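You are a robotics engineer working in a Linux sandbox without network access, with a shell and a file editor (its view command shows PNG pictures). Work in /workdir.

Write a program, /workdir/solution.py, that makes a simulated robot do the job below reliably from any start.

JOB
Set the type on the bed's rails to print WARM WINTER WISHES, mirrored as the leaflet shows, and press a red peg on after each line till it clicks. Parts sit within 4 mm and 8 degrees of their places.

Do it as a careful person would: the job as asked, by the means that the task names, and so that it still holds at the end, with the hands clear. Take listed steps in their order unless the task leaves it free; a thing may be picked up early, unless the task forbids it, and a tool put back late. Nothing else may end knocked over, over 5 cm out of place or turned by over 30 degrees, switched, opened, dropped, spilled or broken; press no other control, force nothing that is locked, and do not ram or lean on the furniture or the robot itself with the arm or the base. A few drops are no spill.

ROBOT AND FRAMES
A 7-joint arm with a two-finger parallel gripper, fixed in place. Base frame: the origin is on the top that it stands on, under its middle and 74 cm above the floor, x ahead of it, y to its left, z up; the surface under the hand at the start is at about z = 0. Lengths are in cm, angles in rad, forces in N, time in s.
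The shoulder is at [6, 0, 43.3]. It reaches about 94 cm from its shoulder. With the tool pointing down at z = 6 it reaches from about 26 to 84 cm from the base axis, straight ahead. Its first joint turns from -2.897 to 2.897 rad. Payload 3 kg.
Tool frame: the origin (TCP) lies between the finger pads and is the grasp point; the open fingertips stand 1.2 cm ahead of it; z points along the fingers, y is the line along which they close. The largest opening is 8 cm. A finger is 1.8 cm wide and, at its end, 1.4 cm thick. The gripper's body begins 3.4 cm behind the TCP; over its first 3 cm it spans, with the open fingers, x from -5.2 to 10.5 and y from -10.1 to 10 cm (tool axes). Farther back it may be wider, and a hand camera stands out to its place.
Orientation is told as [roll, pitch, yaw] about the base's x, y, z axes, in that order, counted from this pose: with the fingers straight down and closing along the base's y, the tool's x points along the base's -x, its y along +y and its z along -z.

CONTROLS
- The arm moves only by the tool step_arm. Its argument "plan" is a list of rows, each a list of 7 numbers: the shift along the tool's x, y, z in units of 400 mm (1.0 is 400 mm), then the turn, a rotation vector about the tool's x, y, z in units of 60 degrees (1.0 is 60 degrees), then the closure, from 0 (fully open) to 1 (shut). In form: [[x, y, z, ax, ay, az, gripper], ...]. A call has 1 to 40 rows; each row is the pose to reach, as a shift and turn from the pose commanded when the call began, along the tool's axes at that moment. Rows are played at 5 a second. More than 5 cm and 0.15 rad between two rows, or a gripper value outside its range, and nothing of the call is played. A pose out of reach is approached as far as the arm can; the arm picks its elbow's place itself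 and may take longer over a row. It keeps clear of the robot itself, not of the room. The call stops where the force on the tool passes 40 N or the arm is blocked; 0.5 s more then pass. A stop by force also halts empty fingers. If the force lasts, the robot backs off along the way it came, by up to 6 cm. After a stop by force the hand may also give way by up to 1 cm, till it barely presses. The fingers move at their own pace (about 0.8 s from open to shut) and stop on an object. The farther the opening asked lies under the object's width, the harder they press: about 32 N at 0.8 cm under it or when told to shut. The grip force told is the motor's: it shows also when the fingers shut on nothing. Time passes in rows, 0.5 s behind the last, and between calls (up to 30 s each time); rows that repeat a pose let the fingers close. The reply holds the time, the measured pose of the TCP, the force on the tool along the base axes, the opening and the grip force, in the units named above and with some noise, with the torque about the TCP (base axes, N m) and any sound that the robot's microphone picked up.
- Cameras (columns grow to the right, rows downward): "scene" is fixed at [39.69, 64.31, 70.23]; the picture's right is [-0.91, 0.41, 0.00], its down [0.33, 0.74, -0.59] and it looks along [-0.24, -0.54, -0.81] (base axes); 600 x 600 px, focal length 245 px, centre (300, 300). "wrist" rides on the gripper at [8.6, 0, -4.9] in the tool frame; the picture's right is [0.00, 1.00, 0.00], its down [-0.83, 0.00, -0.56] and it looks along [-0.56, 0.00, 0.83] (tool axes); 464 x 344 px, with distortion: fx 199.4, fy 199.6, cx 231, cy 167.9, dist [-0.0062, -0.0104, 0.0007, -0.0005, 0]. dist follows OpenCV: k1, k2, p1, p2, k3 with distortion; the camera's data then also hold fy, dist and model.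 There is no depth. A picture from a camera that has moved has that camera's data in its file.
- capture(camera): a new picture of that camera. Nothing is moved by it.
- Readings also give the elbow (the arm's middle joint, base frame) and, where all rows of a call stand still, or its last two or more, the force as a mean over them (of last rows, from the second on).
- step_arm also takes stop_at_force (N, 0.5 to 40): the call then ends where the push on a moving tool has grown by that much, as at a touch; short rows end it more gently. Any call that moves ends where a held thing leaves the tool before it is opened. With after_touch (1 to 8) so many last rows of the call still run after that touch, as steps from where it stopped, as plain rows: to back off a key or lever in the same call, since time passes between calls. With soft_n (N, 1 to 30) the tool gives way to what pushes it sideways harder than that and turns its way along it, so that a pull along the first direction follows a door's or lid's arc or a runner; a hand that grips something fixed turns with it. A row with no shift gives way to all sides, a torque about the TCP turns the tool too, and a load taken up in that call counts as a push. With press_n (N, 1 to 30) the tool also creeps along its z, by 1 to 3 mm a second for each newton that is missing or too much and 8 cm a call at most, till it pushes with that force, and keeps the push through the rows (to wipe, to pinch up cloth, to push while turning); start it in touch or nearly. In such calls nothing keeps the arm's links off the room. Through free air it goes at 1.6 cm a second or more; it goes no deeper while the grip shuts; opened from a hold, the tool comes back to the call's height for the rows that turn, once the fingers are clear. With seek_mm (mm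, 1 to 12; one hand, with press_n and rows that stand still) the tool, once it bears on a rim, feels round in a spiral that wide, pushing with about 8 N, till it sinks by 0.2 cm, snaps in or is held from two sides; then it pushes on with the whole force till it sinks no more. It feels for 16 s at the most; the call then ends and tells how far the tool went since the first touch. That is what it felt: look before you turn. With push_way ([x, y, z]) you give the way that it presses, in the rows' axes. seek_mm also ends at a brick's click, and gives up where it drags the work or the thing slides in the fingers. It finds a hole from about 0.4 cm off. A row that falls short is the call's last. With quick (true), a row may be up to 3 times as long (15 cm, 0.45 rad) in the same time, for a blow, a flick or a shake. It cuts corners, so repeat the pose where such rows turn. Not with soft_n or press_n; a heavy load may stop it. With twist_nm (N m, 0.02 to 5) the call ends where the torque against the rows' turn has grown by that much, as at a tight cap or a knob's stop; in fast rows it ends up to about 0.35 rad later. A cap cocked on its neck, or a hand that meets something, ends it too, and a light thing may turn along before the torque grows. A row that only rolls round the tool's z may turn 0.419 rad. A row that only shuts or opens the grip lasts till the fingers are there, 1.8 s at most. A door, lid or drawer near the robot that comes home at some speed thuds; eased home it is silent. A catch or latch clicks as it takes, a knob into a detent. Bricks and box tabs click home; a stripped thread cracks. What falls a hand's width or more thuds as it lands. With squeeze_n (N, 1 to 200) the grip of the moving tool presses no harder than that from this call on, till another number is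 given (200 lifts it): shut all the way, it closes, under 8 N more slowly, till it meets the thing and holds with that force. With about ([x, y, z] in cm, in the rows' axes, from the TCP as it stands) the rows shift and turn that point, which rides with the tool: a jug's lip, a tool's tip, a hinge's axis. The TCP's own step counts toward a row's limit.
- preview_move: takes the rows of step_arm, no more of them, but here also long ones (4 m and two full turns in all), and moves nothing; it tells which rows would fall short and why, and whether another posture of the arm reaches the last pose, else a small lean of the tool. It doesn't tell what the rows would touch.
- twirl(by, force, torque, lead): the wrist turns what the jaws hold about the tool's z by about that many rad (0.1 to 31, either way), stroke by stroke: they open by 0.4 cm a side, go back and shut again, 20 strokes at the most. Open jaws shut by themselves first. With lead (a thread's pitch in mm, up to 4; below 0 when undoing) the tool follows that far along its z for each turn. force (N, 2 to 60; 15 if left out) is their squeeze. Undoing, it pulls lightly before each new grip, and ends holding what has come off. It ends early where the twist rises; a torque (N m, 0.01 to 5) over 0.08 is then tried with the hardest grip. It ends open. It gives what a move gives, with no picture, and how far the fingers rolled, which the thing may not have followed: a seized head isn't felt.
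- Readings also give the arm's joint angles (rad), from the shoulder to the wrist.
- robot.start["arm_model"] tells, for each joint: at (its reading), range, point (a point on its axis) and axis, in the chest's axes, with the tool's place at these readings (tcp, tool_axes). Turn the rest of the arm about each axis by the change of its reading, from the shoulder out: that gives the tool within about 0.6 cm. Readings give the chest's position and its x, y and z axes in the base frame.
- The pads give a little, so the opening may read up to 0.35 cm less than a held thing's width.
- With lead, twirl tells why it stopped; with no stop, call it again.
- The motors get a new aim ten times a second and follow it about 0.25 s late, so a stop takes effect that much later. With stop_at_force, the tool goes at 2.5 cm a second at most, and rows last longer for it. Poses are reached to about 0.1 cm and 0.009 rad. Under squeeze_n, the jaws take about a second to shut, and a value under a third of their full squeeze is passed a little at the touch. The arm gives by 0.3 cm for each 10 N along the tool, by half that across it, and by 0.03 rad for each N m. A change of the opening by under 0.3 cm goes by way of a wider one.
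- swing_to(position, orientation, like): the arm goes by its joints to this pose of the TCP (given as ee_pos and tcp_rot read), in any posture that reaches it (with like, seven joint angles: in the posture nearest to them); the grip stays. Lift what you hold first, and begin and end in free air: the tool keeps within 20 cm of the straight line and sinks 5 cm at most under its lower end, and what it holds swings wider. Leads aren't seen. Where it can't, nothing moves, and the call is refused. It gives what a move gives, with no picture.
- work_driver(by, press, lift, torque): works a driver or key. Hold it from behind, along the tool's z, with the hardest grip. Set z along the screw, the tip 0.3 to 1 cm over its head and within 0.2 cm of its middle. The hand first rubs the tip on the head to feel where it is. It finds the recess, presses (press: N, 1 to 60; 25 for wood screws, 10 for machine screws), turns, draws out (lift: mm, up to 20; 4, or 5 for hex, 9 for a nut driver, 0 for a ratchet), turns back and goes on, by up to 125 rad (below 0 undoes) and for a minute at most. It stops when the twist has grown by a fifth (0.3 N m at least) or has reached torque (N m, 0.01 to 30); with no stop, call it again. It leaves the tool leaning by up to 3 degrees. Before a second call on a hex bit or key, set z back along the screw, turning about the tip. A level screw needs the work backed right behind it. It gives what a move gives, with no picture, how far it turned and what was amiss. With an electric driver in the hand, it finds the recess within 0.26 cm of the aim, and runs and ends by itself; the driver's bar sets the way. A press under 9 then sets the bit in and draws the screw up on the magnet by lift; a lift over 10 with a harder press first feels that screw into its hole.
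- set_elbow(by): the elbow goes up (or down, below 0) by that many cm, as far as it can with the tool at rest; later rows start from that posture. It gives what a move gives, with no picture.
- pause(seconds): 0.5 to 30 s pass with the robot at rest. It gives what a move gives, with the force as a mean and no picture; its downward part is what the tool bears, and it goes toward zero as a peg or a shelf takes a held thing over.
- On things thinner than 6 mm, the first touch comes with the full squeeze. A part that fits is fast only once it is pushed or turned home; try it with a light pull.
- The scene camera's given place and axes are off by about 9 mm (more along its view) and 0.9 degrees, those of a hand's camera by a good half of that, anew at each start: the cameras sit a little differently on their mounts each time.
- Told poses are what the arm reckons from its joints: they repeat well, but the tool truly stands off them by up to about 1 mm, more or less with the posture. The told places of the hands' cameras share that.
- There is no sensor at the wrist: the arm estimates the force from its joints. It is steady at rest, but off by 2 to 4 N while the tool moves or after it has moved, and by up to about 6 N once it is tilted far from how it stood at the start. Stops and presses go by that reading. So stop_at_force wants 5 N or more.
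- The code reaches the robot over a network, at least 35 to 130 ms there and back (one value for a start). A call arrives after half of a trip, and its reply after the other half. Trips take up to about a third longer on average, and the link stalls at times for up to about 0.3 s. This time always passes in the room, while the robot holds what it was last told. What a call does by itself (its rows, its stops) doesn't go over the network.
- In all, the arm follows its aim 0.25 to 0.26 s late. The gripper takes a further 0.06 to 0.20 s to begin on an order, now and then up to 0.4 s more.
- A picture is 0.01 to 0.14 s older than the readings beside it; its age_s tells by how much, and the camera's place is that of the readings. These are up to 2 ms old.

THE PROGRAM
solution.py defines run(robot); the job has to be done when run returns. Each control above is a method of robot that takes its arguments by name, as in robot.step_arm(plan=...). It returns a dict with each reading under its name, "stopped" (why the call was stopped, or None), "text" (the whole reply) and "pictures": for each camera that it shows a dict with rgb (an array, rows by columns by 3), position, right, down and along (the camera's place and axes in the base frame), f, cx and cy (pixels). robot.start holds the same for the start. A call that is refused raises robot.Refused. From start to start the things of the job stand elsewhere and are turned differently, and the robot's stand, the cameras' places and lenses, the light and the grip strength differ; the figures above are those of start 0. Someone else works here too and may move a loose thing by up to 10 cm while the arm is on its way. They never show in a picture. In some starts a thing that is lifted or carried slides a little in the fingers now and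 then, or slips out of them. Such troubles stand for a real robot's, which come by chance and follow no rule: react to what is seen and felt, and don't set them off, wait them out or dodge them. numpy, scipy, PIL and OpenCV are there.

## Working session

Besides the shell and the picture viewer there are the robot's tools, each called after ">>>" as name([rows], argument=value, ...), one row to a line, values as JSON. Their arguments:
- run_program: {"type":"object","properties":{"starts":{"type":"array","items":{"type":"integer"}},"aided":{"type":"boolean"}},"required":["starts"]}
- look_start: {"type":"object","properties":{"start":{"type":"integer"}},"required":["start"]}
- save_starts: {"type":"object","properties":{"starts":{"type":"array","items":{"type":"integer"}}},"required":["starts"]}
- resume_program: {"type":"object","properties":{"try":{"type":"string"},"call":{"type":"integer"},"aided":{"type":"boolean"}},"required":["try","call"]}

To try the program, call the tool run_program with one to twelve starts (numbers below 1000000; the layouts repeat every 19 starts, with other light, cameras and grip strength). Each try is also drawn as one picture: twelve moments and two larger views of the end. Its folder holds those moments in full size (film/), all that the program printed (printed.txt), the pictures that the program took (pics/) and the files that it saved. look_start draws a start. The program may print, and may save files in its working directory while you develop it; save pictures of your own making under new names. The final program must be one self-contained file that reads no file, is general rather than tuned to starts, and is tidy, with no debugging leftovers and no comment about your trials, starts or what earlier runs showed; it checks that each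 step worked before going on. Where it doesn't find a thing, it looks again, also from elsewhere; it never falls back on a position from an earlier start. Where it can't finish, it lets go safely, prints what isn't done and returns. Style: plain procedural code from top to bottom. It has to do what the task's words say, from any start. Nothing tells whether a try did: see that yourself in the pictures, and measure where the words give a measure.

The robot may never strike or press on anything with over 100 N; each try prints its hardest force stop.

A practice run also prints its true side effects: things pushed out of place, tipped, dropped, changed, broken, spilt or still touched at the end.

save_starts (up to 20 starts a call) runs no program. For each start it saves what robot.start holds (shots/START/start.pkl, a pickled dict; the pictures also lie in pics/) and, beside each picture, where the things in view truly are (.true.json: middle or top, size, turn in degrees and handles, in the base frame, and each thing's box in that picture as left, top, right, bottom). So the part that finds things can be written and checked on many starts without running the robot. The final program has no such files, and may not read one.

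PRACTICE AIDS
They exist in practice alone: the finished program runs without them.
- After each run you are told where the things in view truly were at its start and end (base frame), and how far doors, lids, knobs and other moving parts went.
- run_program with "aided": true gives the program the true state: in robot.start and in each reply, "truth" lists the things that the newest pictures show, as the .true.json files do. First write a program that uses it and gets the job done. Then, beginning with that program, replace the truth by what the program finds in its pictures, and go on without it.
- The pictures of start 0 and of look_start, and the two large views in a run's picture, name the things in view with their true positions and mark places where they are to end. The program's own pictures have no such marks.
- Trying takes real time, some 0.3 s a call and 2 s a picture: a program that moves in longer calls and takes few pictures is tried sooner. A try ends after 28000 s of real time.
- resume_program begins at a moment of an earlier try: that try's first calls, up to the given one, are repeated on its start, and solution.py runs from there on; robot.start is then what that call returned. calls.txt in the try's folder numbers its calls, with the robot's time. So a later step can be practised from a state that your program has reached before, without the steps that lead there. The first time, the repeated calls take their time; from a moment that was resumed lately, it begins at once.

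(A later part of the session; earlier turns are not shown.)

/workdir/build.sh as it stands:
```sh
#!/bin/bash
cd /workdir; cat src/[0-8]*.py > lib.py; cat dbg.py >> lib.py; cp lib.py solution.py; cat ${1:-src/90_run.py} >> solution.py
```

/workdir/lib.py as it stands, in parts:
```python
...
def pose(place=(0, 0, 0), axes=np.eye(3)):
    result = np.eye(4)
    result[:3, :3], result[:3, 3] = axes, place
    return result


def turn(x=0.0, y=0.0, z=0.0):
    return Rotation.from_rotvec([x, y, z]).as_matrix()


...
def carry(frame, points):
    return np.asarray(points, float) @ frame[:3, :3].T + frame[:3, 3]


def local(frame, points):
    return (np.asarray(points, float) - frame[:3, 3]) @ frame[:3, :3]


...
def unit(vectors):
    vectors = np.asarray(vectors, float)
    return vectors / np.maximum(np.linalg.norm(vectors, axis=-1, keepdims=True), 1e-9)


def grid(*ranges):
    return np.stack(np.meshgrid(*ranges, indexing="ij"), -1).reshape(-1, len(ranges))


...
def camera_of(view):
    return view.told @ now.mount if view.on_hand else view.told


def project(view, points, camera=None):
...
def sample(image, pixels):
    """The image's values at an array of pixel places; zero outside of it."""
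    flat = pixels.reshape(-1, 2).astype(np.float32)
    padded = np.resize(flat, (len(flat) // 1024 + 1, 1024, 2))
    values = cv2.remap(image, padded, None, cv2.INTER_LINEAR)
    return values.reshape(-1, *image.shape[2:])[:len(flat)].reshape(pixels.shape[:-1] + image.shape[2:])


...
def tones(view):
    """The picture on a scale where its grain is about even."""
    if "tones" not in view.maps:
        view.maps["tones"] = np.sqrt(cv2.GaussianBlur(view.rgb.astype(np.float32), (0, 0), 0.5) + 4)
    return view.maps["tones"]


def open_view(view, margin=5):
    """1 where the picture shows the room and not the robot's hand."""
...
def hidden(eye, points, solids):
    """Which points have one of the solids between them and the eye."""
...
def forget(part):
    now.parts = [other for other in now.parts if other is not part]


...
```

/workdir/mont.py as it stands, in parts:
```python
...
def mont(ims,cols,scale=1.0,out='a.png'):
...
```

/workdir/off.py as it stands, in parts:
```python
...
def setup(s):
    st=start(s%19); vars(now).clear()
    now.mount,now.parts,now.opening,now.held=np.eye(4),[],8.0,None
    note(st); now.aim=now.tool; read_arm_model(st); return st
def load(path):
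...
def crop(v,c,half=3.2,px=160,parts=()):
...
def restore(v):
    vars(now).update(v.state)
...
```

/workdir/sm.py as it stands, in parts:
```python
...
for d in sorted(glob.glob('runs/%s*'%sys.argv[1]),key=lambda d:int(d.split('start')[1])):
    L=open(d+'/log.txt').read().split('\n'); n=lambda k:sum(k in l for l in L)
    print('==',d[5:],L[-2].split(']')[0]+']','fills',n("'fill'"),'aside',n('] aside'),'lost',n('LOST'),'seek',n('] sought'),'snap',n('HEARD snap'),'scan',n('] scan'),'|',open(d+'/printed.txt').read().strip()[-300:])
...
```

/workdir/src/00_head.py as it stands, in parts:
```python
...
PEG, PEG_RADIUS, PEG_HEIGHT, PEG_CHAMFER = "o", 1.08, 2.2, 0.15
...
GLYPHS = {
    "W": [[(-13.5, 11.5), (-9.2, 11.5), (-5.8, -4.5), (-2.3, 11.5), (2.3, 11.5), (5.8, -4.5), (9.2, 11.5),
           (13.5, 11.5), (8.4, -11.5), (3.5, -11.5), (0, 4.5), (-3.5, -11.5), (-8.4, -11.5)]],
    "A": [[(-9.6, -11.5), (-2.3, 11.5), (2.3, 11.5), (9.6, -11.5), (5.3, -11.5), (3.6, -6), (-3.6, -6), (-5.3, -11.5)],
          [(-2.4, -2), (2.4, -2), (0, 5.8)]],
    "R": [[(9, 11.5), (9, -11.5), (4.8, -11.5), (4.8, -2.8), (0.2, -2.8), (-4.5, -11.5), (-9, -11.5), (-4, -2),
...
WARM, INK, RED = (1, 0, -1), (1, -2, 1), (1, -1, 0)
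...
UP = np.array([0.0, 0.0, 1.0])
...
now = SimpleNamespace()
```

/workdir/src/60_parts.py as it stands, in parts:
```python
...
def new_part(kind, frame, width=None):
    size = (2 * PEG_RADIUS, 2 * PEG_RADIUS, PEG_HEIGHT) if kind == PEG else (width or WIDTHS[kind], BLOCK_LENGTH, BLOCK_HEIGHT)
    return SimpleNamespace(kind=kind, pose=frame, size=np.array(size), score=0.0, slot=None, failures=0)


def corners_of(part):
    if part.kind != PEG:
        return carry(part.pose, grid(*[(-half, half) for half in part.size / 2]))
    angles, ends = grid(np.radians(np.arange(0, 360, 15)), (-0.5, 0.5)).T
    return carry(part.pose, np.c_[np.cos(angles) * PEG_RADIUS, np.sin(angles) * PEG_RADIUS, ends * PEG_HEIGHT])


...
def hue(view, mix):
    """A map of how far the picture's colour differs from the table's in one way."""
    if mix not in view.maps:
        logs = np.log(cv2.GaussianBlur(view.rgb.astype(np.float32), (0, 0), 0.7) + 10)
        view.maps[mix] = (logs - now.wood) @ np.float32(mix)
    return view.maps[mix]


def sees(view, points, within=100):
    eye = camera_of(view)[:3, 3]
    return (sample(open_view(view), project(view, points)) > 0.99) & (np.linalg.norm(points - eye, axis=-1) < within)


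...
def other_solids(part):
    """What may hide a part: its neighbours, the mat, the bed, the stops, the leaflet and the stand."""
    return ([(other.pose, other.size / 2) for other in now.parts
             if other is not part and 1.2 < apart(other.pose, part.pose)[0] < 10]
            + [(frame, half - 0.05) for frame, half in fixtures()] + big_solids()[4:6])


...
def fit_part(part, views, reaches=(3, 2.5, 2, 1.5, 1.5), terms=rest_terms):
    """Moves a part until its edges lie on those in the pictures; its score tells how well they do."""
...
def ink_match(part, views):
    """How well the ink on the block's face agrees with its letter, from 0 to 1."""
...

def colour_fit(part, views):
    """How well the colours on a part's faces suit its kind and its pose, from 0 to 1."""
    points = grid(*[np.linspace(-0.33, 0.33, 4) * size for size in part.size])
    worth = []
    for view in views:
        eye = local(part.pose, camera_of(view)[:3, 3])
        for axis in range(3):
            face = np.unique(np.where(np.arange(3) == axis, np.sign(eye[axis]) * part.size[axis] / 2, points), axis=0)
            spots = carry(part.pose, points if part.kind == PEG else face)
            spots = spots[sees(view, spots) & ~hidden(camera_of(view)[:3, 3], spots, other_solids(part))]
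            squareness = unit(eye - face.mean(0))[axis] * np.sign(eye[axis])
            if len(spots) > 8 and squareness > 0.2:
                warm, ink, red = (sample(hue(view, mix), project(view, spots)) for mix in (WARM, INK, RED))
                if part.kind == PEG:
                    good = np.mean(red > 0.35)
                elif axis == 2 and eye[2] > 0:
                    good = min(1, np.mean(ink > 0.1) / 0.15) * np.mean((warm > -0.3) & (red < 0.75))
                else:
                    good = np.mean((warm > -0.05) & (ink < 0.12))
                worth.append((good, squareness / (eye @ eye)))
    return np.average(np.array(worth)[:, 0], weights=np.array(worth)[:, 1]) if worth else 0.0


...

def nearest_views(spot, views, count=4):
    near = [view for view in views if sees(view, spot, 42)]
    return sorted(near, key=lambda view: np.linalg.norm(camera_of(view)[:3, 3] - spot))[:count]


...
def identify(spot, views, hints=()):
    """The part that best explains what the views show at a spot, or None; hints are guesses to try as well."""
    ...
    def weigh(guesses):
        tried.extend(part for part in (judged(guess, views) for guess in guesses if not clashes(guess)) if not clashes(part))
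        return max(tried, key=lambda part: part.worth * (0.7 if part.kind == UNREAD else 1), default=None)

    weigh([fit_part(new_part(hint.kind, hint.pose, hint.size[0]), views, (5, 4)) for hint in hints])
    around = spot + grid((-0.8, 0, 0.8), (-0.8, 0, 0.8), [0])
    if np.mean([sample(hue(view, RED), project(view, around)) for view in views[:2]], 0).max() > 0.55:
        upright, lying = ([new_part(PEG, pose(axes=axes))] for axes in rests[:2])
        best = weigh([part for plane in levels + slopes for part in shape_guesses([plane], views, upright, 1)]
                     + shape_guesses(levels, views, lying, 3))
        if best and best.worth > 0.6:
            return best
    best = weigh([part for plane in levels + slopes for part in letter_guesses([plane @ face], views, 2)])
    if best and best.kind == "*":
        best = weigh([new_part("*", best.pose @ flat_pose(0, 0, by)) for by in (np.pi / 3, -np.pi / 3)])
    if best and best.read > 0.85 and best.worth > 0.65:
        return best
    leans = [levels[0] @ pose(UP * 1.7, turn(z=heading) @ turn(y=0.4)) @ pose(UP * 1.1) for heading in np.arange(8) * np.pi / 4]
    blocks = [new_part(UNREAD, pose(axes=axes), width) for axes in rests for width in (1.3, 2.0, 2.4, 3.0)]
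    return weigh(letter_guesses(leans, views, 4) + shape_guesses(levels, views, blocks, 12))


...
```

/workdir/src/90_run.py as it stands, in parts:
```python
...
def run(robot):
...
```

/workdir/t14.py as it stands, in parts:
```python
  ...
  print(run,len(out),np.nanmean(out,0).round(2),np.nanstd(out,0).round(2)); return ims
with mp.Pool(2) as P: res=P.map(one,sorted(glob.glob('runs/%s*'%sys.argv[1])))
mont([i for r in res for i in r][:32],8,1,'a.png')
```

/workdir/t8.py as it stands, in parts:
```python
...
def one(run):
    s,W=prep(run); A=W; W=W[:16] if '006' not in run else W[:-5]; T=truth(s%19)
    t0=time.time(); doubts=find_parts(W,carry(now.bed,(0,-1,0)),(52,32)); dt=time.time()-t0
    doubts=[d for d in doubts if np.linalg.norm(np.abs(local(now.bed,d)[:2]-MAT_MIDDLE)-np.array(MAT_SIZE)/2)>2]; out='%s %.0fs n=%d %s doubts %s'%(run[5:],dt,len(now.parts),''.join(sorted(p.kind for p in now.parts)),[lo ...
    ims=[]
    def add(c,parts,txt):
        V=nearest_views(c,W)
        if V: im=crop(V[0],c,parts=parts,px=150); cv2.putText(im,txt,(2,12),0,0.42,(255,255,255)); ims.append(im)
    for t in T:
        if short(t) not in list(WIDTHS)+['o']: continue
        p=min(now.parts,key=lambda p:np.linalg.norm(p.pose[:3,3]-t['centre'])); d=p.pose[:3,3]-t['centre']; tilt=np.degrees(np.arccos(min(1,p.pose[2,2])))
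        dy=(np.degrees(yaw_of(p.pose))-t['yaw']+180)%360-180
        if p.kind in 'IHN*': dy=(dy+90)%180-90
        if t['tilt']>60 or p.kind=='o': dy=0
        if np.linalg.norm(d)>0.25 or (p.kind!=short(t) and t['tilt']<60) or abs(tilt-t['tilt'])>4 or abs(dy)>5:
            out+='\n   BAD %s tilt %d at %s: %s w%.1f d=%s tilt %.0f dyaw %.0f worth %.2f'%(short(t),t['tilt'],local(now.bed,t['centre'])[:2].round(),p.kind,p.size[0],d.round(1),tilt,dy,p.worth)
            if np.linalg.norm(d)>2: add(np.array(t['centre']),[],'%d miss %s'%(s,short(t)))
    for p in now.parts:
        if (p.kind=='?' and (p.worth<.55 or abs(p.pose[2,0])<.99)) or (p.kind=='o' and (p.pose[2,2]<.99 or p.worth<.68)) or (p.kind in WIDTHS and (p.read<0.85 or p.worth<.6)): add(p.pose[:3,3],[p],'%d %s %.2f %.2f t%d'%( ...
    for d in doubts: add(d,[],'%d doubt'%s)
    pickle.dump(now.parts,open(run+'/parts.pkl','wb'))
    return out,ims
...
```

View /workdir/a.png

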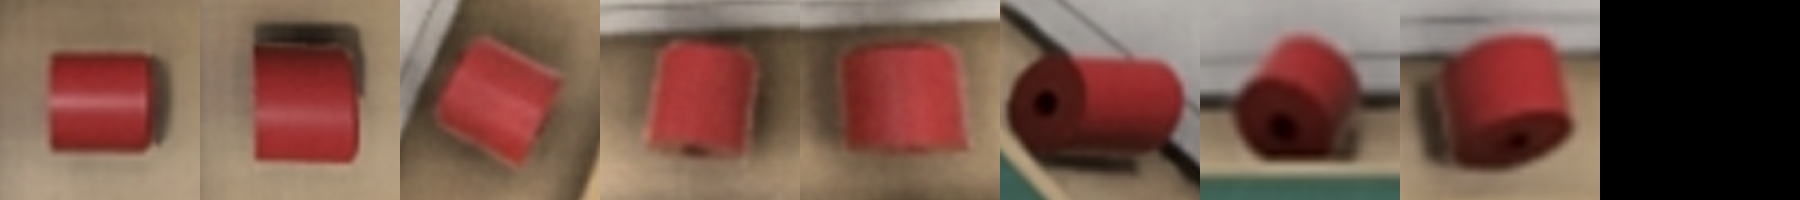

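```bash
cd /workdir && export OMP_NUM_THREADS=1 OPENBLAS_NUM_THREADS=1; python - <<'E'
p='src/60_parts.py'; s=open(p).read()
old=s[s.index("def colour_fit"):s.index("def nearest_views")]
new='''def weighted_mean(pairs):
    return np.average(np.array(pairs)[:, 0], weights=np.array(pairs)[:, 1]) if pairs else 0.0


def block_colours(part, views):
    """How well the colours on a block's faces suit its pose, from 0 to 1."""
    points, solids, worth = grid(*[np.linspace(-0.33, 0.33, 4) * size for size in part.size]), other_solids(part), []
    for view, axis in product(views, range(3)):
        eye = local(part.pose, camera_of(view)[:3, 3])
        face = np.unique(np.where(np.arange(3) == axis, np.sign(eye[axis]) * part.size[axis] / 2, points), axis=0)
        spots = carry(part.pose, face)
        spots = spots[sees(view, spots) & ~hidden(camera_of(view)[:3, 3], spots, solids)]
        squareness = unit(eye - face.mean(0))[axis] * np.sign(eye[axis])
        if len(spots) > 8 and squareness > 0.2:
            warm, ink, red = (sample(hue(view, mix), project(view, spots)) for mix in (WARM, INK, RED))
            if axis == 2 and eye[2] > 0:
                good = min(1, np.mean(ink > 0.1) / 0.15) * np.mean((warm > -0.3) & (red < 0.75))
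            else:
                good = np.mean((warm > -0.05) & (ink < 0.12))
            worth.append((good, squareness / (eye @ eye)))
    return weighted_mean(worth)


def peg_colours(part, views):
    """How well the red in the pictures fills a peg's outline and ends there, from 0 to 1."""
    corners, middle, solids, worth = corners_of(part), part.pose[:3, 3], other_solids(part), []
    inner = np.vstack([middle + scale * (corners - middle) for scale in (0.3, 0.6, 0.85)])
    for view in views:
        eye = camera_of(view)[:3, 3]
        spots = inner[sees(view, inner) & ~hidden(eye, inner, solids)]
        if len(spots) > 20:
            red = sample(hue(view, RED), project(view, spots))
            around = cv2.convexHull(np.float32(project(view, middle + 1.25 * (corners - middle))))[:, 0]
            spill = np.mean(sample(hue(view, RED) * open_view(view), around) > max(0.5, 0.75 * np.percentile(red, 80)))
            worth.append((min(1, np.mean(red > 0.3) / 0.55) * (1 - spill), len(spots) / np.sum((eye - middle) ** 2)))
    return weighted_mean(worth)


def find_hole(part, views):
    """Turns a peg's frame so that its hole is at the bottom; tells whether the views show either end."""
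    ring = corners_of(new_part(PEG, np.eye(4)))[::2] * [1, 1, 0]
    votes = []
    for view, end in product(views, (-1, 1)):
        middle = carry(part.pose, UP * end * PEG_HEIGHT / 2)
        eye = camera_of(view)[:3, 3]
        squareness = unit(eye - middle) @ part.pose[:3, 2] * end
        if squareness > 0.4 and sees(view, middle, 30) and not hidden(eye, middle[None], other_solids(part))[0]:
            core, rim = (sample(tones(view), project(view, middle + scale * ring @ part.pose[:3, :3].T))[:, 0] for scale in (0.15, 0.6))
            hole = core.mean() < 0.8 * np.percentile(rim, 30)
            votes.append((end if hole else -end, squareness ** 2 / np.sum((eye - middle) ** 2)))
    if weighted_mean(votes) > 0:
        part.pose = part.pose @ pose(axes=turn(x=np.pi))
    return bool(votes)


def judged(part, views):
    """Fits a guess to the views and weighs its edges, its colours and its letter together."""
    fit_part(part, views)
    if part.kind == PEG:
        part.read = find_hole(part, views)
        part.worth = np.sqrt(part.score) * peg_colours(part, views)
    else:
        part.read = ink_match(part, views) if part.kind in GLYPHS else 0.0
        part.worth = part.score * block_colours(part, views) * (part.read + 0.3 if part.kind in GLYPHS else 1.0)
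    return part


'''
s=s.replace(old,new)
s=s.replace("        if best and best.worth > 0.6:\n            return best\n    best = weigh([part for plane in levels + slopes for part in letter","        if best and best.kind == PEG and best.worth > 0.6:\n            return best\n    best = weigh([part for plane in levels + slopes for part in letter")
s=s.replace("if best and best.read > 0.85 and best.worth > 0.65:","if best and best.kind in GLYPHS and best.read > 0.85 and best.worth > 0.65:")
s=s.replace("slot=None, failures=0)","slot=None, failures=0, examined=False)")
open(p,'w').write(s)
E
./build.sh; python t8.py; cat > t16.py <<'E'
from off import *
import multiprocessing as mp, re
cv2.setNumThreads(1)
def one(run):
  V={v.number:v for v in load(run)}; setup(0); out=[]; ims=[]
  for l in open(run+'/log.txt'):
    m=re.match(r'\[.* v(\d+)\] again (\S)',l)
    if not m: continue
    v=V[int(m[1])]; restore(v); c=v.tool[:3,3]+5.5*v.tool[:3,2]*0-5.5*UP
    P=[p for p in now.parts if p.kind==m[2]]
    p=min(P,key=lambda p:np.linalg.norm(p.pose[:3,3]-c))
    if np.linalg.norm(p.pose[:3,3]-c)>3: continue
    forget(p); q=identify(p.pose[:3,3],[v],[p])
    T=[t for t in v.truth or [] if np.linalg.norm(np.array(t['centre'])-p.pose[:3,3])<1.5]
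    e=local(v.tool,T[0]['centre'])-local(v.tool,q.pose[:3,3]) if T else np.full(3,np.nan); out.append([*e,q.worth])
    if q.worth<0.7 or q.kind!=p.kind or np.abs(e).max()>0.25 or q.kind=='o':
        print(run[5:],v.number,p.kind,q.kind,'%.2f %.2f %.2f'%(q.worth,q.score,q.read),e.round(2),'tilt %.0f'%np.degrees(np.arccos(np.clip(q.pose[2,2],-1,1))))
        if q.worth<0.7: im=crop(v,p.pose[:3,3],parts=[q],px=200); cv2.putText(im,'%s %d'%(run[-2:],v.number),(2,12),0,0.42,(255,255,255)); ims.append(im)
  print(run,len(out),np.nanmean(out,0).round(2),np.nanstd(out,0).round(2)); return ims
with mp.Pool(2) as P: res=P.map(one,sorted(glob.glob('runs/%s*'%sys.argv[1])))
mont([i for r in res for i in r][:36],9,1,'b.png')
E
python t16.py 014
```

```text
004_start0 6s n=20 *AEEHIIMNRRSSTWWWooo doubts []
004_start15 8s n=19 *AEEHIIMNRRSTWWoooo doubts []
   BAD W tilt 29 at [-2. 19.]: o w2.2 d=[15.  11.1  0.2] tilt 0 dyaw 0 worth 0.70
004_start6 7s n=20 *?EEHIIMNRRSSTWWWooo doubts []
005_start1 10s n=19 *?AEEHIIMNRRSSTWooo doubts [[37.0, 7.0]]
   BAD W tilt 19 at [36.  6.]: W w3.0 d=[-1.2 -6.  -0.5] tilt 0 dyaw 56 worth 0.99
005_start10 11s n=20 *?AEEHIIIMNRSTWWWooo doubts [[-19.0, 27.0]]
   BAD R tilt 90 at [-33. -12.]: I w1.3 d=[-0.6  0.8  0.1] tilt 11 dyaw 0 worth 0.54
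005_start11 8s n=20 *?AEEHIIMNRSSTWWWooo doubts []
005_start2 7s n=20 *?AEEHIIMNRRSTWWWooo doubts []
   BAD N tilt 19 at [-29.  20.]: N w2.0 d=[0.1 0.4 0.1] tilt 24 dyaw -0 worth 0.64
005_start3 13s n=19 AEEHIIMNRRSSTWWWooo doubts [[24.0, 20.0]]
   BAD * tilt 90 at [23. 21.]: I w1.3 d=[-1.1 -6.1  0.3] tilt 24 dyaw 0 worth 0.65
005_start4 7s n=20 *AEEHIIMNRRSSTWWWooo doubts []
005_start5 9s n=20 *??EEHIMNRRSSTWWWooo doubts []
005_start7 7s n=20 *?AEEHIIMNRRSSTWWooo doubts []
   BAD W tilt 0 at [-20. -23.]: ? w3.0 d=[-0.2 -0.  -0.1] tilt 0 dyaw -90 worth 0.72
005_start8 8s n=20 *?AEEHIIMNRSSTWWWooo doubts []
005_start9 7s n=20 *AEEHIIMNRRSSTWWWooo doubts [[-20.0, 27.0]]
006_start13 9s n=20 *??EEHIIMNRRSTWWWooo doubts []
   BAD R tilt 0 at [-32.   6.]: R w2.1 d=[-0.2  0.2 -0.1] tilt 0 dyaw -0 worth 0.95
006_start14 9s n=20 *?AEEHIINRRSSTWWWooo doubts []
006_start16 10s n=19 *??AEEIINRRSSWWWooo doubts [[4.0, 21.0]]
   BAD H tilt 21 at [ 4. 20.]: W w3.0 d=[-0.5  6.5  0.1] tilt 25 dyaw -107 worth 0.88
006_start17 8s n=19 *?AEHIIMNRRSSTWWooo doubts [[-6.0, -13.0]]
   BAD W tilt 20 at [ -6. -11.]: I w1.3 d=[12.   8.7  0.4] tilt 0 dyaw -44 worth 0.98
006_start18 12s n=20 *??AEEHIIMNRRSWWWooo doubts []
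006_start19 7s n=20 *AEEHIIMNRRSSTWWWooo doubts []
006_start25 10s n=21 *??EEHIIMNRRSSTWWWooo doubts []
   BAD I tilt 0 at [34. 10.]: I w1.3 d=[ 0.4 -0.1 -0. ] tilt 0 dyaw 0 worth 0.72
006_start34 6s n=20 *AEEHIIMNRRSSTWWWooo doubts []
014_start1 72 ? ? 0.66 0.66 0.00 [-0.19  0.13  0.06] tilt 90
014_start1 76 ? W 1.18 0.94 0.96 [ 0.04  0.07 -0.05] tilt 0
014_start1 79 ? ? 0.68 0.68 0.00 [-0.03  0.09 -0.1 ] tilt 90
014_start1 83 ? R 0.99 0.78 0.97 [ 0.01 -0.01 -0.08] tilt 0
014_start1 122 o o 0.87 0.75 1.00 [nan nan nan] tilt 0
014_start1 128 o o 0.87 0.75 1.00 [nan nan nan] tilt 0
014_start1 132 o o 0.84 0.70 1.00 [nan nan nan] tilt 0
runs/014_start1 29 [-0.09  0.01 -0.05  0.99] [0.07 0.06 0.03 0.14]
014_start8 52 I I 0.00 0.10 0.00 [nan nan nan] tilt 0
014_start8 89 ? R 1.10 0.86 0.98 [ 0.04  0.07 -0.04] tilt 0
014_start8 118 o o 0.91 0.82 1.00 [nan nan nan] tilt 0
014_start8 124 o o 0.94 0.88 1.00 [nan nan nan] tilt 1
014_start8 127 o o 0.92 0.85 1.00 [nan nan nan] tilt 1
014_start8 130 o o 0.93 0.87 1.00 [nan nan nan] tilt 1
014_start8 133 o o 0.93 0.86 1.00 [nan nan nan] tilt 1
014_start8 136 o o 0.93 0.87 1.00 [nan nan nan] tilt 1
014_start8 139 o o 0.93 0.86 1.00 [nan nan nan] tilt 0
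014_start8 142 o o 0.94 0.88 1.00 [nan nan nan] tilt 1
014_start8 145 o o 0.92 0.85 1.00 [nan nan nan] tilt 1
014_start8 148 o o 0.93 0.87 1.00 [nan nan nan] tilt 0
014_start8 151 o o 0.94 0.89 1.00 [nan nan nan] tilt 1
014_start8 154 o o 0.94 0.89 1.00 [nan nan nan] tilt 0
014_start8 157 o o 0.93 0.87 1.00 [nan nan nan] tilt 1
014_start8 160 o o 0.94 0.87 1.00 [nan nan nan] tilt 1
014_start8 163 o o 0.92 0.85 1.00 [nan nan nan] tilt 0
014_start8 166 o o 0.93 0.87 1.00 [nan nan nan] tilt 0
014_start8 169 o o 0.84 0.71 1.00 [nan nan nan] tilt 0
014_start8 175 o o 0.78 0.61 1.00 [nan nan nan] tilt 90
014_start8 179 o o 0.83 0.68 1.00 [nan nan nan] tilt 0
014_start8 180 o o 0.93 0.87 1.00 [nan nan nan] tilt 0
runs/014_start8 48 [-0.04  0.01 -0.06  0.95] [0.06 0.06 0.02 0.18]
014_start0 76 I I 0.00 0.08 0.00 [nan nan nan] tilt 0
014_start0 104 o o 0.77 0.60 1.00 [nan nan nan] tilt 0
014_start0 110 o o 0.82 0.67 1.00 [nan nan nan] tilt 0
014_start0 111 o o 0.83 0.69 1.00 [nan nan nan] tilt 0
014_start0 115 o o 0.81 0.65 1.00 [nan nan nan] tilt 0
runs/014_start0 28 [-0.07  0.02 -0.06  0.86] [0.08 0.08 0.02 0.2 ]
014_start4 103 o o 0.79 0.62 1.00 [nan nan nan] tilt 90
014_start4 104 o o 0.82 0.66 1.00 [nan nan nan] tilt 0
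014_start4 110 o o 0.79 0.62 1.00 [nan nan nan] tilt 0
014_start4 114 o o 0.89 0.79 1.00 [nan nan nan] tilt 0
014_start4 115 o o 0.86 0.74 1.00 [nan nan nan] tilt 0
014_start4 119 o o 0.88 0.77 1.00 [nan nan nan] tilt 0
014_start4 120 o o 0.89 0.79 1.00 [nan nan nan] tilt 0
runs/014_start4 30 [-0.05  0.   -0.06  0.99] [0.08 0.1  0.02 0.12]
```

```bash
cd /workdir && cat src/80_hand.py | sed -n 1,135p
```

```text
# ---------------------------------------------------------------- keeping track of the parts

def loose_parts():
    return [part for part in now.parts if part.slot is None and part is not now.held]


def forget(part):
    now.parts = [other for other in now.parts if other is not part]


def look_again(part, views):
    """Replaces what is known of a part by what the views show in its place; tells whether they show a part."""
    forget(part)
    seen = identify(part.pose[:3, 3], views, [part])
    DBG('again', part.kind, *((seen.kind, seen.size[0], seen.worth, seen.read, seen.pose[:3, 3] - part.pose[:3, 3], 'tilt', np.degrees(np.arccos(np.clip(seen.pose[2, 2], -1, 1)))) if seen else ()))
    if seen is None or seen.worth < 0.5:
        return False
    vars(part).update(vars(seen), failures=part.failures)
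    now.parts.append(part)
    return True


def rescan(views, middle, reach):
    """Brings the list of loose parts near a point up to date; gives the places that stay unexplained."""
    for part in loose_parts():
        near = [view for view in nearest_views(part.pose[:3, 3], views) if sees(view, corners_of(part), 32).all()]
        if near and np.all(np.abs(local(now.bed, part.pose[:3, 3]) - local(now.bed, middle))[:2] < reach):
            if judged(new_part(part.kind, part.pose, part.size[0]), near).worth < 0.5:
                forget(part)
    doubts = find_parts(views, middle, reach)
    DBG('scan', ''.join(sorted(part.kind for part in loose_parts())), len(now.parts), [local(now.bed, d)[:2].round().tolist() for d in doubts])
    return doubts


def views_around(spot, distance):
    """Two pictures of a spot from different sides."""
    views = look_at(spot, distance, 0.35)
    return views + look_at(spot, distance, 0.5, yaw_of(now.tool) + np.pi + 1.3 * np.sign(now.joints[6] + 0.8))


def search_near(spot):
    """Looks for a part that is no longer where it was."""
    spot = np.r_[spot[:2], ground(spot) + 1.2]
    for doubt in rescan(views_around(spot, 24), spot, (15, 15))[:3]:
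        rescan(views_around(doubt, 15), doubt, (4, 4))


def tour(stations, swerve=0.0):
    views = []
    for x, y, distance, slant, heading in stations:
        views += look_at(carry(now.bed, (x, y, 1.5)), distance, slant, yaw_of(now.bed) + heading + swerve)
    return views


def search_table(views):
    now.doubts = rescan(views, carry(now.bed, (0, -1, 0)), (52, 32))


# ---------------------------------------------------------------- taking and setting down

def grip_terms(part):
    """Equations for a small motion that would set a held part square and centred between the pads."""
    closing, axes = now.tool[:3, 1], part.pose[:3, :3]
    nearest = axes[:, np.abs(closing @ axes).argmax()]
    nearest = nearest * np.sign(nearest @ closing)
    if part.kind == PEG and abs(closing @ axes[:, 2]) < 0.7:
        nearest = unit(closing - axes[:, 2] * (closing @ axes[:, 2]))
    expected = now.tool @ now.grip
    rows, wanted = np.zeros((6, 6)), np.zeros(6)
    rows[:3, :3], rows[3:, 3:] = now.tool[:3, :3].T, now.tool[:3, :3].T
    wanted[:3] = (expected[:3, 3] - part.pose[:3, 3]) @ now.tool[:3, :3]
    wanted[1] = closing @ (now.tool[:3, 3] - part.pose[:3, 3])
    wanted[3:] = np.cross(nearest, closing) @ now.tool[:3, :3]
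    wanted[4] = rotation_vector(expected[:3, :3] @ axes.T) @ closing
    firm = np.array([2, 20, 2, 100, 6, 100])
    return rows * firm[:, None], wanted * firm


def holding():
    """Whether the fingers still hold the part; if not, it is looked for."""
    if now.held and now.reply["gripper_width"] < 0.9:
        part, now.held = now.held, None
        DBG('LOST', part.kind, local(now.bed, now.tool[:3, 3]))
        forget(part)
        play([now.tool], 3.0)
        search_near(now.tool[:3, 3])
    return now.held is not None


def measure_grip(view):
    """The held part as a wrist picture shows it, where it may have slid and turned between the pads."""
    view.opening = 9.0
    part, middle = now.held, now.held.pose[:3, 3]
    frames = np.array([pose(middle, turn(*now.tool[:3, 1] * angle) @ part.pose[:3, :3]) for angle in np.arange(-0.8, 0.81, 0.05)])
    shifts = grid(np.arange(-1.2, 1.21, 0.08), [0], np.arange(-0.6, 1.21, 0.05)) @ now.tool[:3, :3].T
    total, weight = edge_answers(view, part, frames, shifts)
    match = total - 0.25 * weight
    guesses = [new_part(part.kind, shifted(frames[k], shifts[match[:, k].argmax()]), part.size[0]) for k in np.argsort(-match.max(0))[:10]]
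    guesses.append(new_part(part.kind, part.pose, part.size[0]))
    for guess in guesses:
        fit_part(guess, [view], (3, 2, 1.5, 1.5), grip_terms)
        distance, angle = apart(guess.pose, part.pose)
        guess.worth = guess.evidence - min(8, 10 * distance + 40 * angle)
    return max(guesses, key=lambda guess: guess.worth)


def check_grip():
    seen = measure_grip(snap())
    change = np.linalg.inv(now.tool) @ seen.pose @ np.linalg.inv(now.grip)
    DBG('grip', now.held.kind, seen.score, (change @ now.grip)[:3, 3] - now.grip[:3, 3], np.degrees(rotation_vector(change[:3, :3])), now.reply['gripper_width'])
    now.held.pose, now.grip = seen.pose, np.linalg.inv(now.tool) @ seen.pose


def take(part, plan):
    """Looks closely at a part, grips it as the plan says and lifts it; tells whether the hand then holds it."""
    kind, grasp = part.kind, plan(part)
    for _ in range(3):
        if grasp is None or not travel(shifted(grasp.tool, 5 * rising_way(grasp.tool)), grasp.posture, grasp.opening):
            return False
        if not look_again(part, [snap()]):
            search_near(part.pose[:3, 3])
            return False
        grasp = plan(part) if part.kind == kind else None
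        if grasp and np.all(np.less(apart(now.tool, shifted(grasp.tool, 5 * rising_way(grasp.tool))), (1.5, 0.3))):
            break
    if grasp is None or not travel(shifted(grasp.tool, 3.2 * rising_way(grasp.tool)), grasp.posture, grasp.opening):
        return False
    if creep(grasp.tool, 8):
        play([grasp.tool], 0.0)
        DBG('shut', now.reply['gripper_width'], grasp.width, grasp.total, np.degrees(np.arccos(-now.tool[2, 2])), np.array(now.reply['force']))
        if -0.4 < now.reply["gripper_width"] - grasp.width < 0.3:
            now.held, now.grip = part, grasp.grip
            snap()
```

```bash
cd /workdir && grep -h "before\|\] down\|sought\|slid" runs/014_start1/log.txt | cut -c1-90 | head -40; grep -B3 -A3 LOST runs/014_start1/log.txt | cut -c1-160
```

```text
[89 61 c44 v20] before [-0.18, -0.05, 0.75]
[94 64 c45 v20] down [-0.19, -0.02, 0.02] [0.5, 1.3, 0.5]
[96 64 c46 v20] slid [-0.03, -0.01, 0.04] [0.8, 0.3, 0.5]
[123 84 c61 v24] before [-0.22, -0.02, 0.86]
[130 87 c62 v24] down [-0.21, 0.01, 0.01] [0.7, 1.3, 1.0]
[133 88 c63 v24] slid [-0.19, 0.02, 0.04] [4.9, 0.9, -1.3]
[196 136 c101 v34] before [-0.33, 0.03, 0.82]
[202 138 c102 v34] down [-0.31, 0.05, 0.49] [4.6, -0.2, 0.3]
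[251 155 c103 v34] sought [-0.77, 0.11, -0.08] [2.9, 6.8, 7.4]
[257 157 c104 v34] slid [-0.32, 0.11, -0.07] [8.4, 4.8, 5.6]
[286 178 c119 v38] before [-0.17, -0.01, 0.79]
[292 181 c120 v38] down [-0.19, 0.04, 0.04] [0.1, 0.0, 1.5]
[295 182 c121 v38] slid [-0.1, 0.01, 0.06] [3.8, -0.8, 0.4]
[320 202 c137 v42] before [-0.24, 0.06, 0.76]
[325 204 c138 v42] down [-0.2, 0.02, -0.03] [1.0, 0.3, -0.1]
[328 205 c139 v42] slid [-0.06, 0.02, -0.01] [1.1, 0.4, -0.2]
[357 223 c154 v46] before [-0.17, -0.01, 0.75]
[363 226 c155 v46] down [-0.2, 0.03, 0.07] [0.3, 0.4, 0.3]
[365 227 c156 v46] slid [-0.06, -0.01, 0.07] [0.3, -0.2, 0.5]
[398 247 c172 v50] before [-0.12, 0.02, 0.82]
[404 250 c173 v50] down [-0.2, 0.02, 0.01] [0.3, -0.2, 0.8]
[406 251 c174 v50] slid [-0.07, 0.02, 0.03] [-0.1, 0.0, -0.4]
[436 270 c189 v54] before [-0.21, -0.02, 0.79]
[440 272 c190 v54] down [-0.2, -0.01, -0.03] [-0.1, -0.8, -0.2]
[444 273 c191 v54] slid [0.03, -0.01, -0.05] [2.6, -1.9, -0.7]
[477 296 c207 v58] before [-0.21, -0.0, 0.79]
[483 298 c208 v58] down [-0.21, 0.02, 0.04] [0.4, 0.0, -0.7]
[486 299 c209 v58] slid [-0.08, 0.03, 0.09] [4.3, -0.7, -1.6]
[513 321 c224 v62] before [-0.14, 0.08, 0.8]
[518 324 c225 v62] down [-0.26, -0.0, 0.0] [0.9, -0.4, -0.2]
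[521 325 c226 v62] slid [0.06, -0.01, -0.0] [0.4, -0.3, 0.2]
[677 436 c298 v86] before [-0.18, 0.0, 0.79]
[681 439 c299 v86] down [-0.17, 0.01, 0.02] [0.5, -0.2, 0.0]
[684 440 c300 v86] slid [-0.04, 0.03, 0.06] [0.1, 0.2, -0.5]
[709 459 c315 v90] before [-0.28, 0.01, 0.89]
[713 460 c316 v90] down [-0.31, -0.04, 0.63] [0.4, 0.4, 0.7]
[732 467 c317 v90] sought [-0.75, 0.15, 0.13] [-0.5, 1.4, -0.1]
[737 469 c318 v90] slid [-0.27, 0.14, 0.16] [11.1, 0.1, -2.7]
[794 507 c348 v99] before [-0.28, 0.06, 0.9]
[802 511 c349 v99] down [-0.28, -0.02, -0.12] [2.3, -0.8, 0.3]
[141 94 c68 v26] again R R 2.12 0.9 0.96 [0.03, 0.07, 0.01] tilt 0.1
[141 94 c68 v26] travel 0 0.57 19
[144 98 c71 v26] shut 2.94 3.0 0.94 7.11 [-0.5, 0.3, -2.0]
[147 100 c73 v27] LOST R [-3.6, -17.87, 6.07]
[148 101 c74 v27] travel 0 1.8 20
[150 103 c76 v28] travel 0 1.8 18
[154 107 c78 v29] scan *?EEHIIMNRRSSTWooo 20 []
--
[529 333 c231 v64] again R R 2.12 1.06 0.95 [0.0, -0.34, -0.08] tilt 29.21
[529 333 c231 v64] travel 0 0.98 6
[534 337 c234 v64] shut 2.94 3.0 0.79 29.13 [-0.3, 0.2, -0.4]
[538 339 c236 v65] LOST R [-37.08, -7.4, 6.38]
[539 340 c237 v65] travel 0 1.41 21
[541 342 c239 v66] travel 0 1.8 31
[547 345 c241 v67] scan ??EHISSooo 20 [[-34.0, -9.0]]
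```

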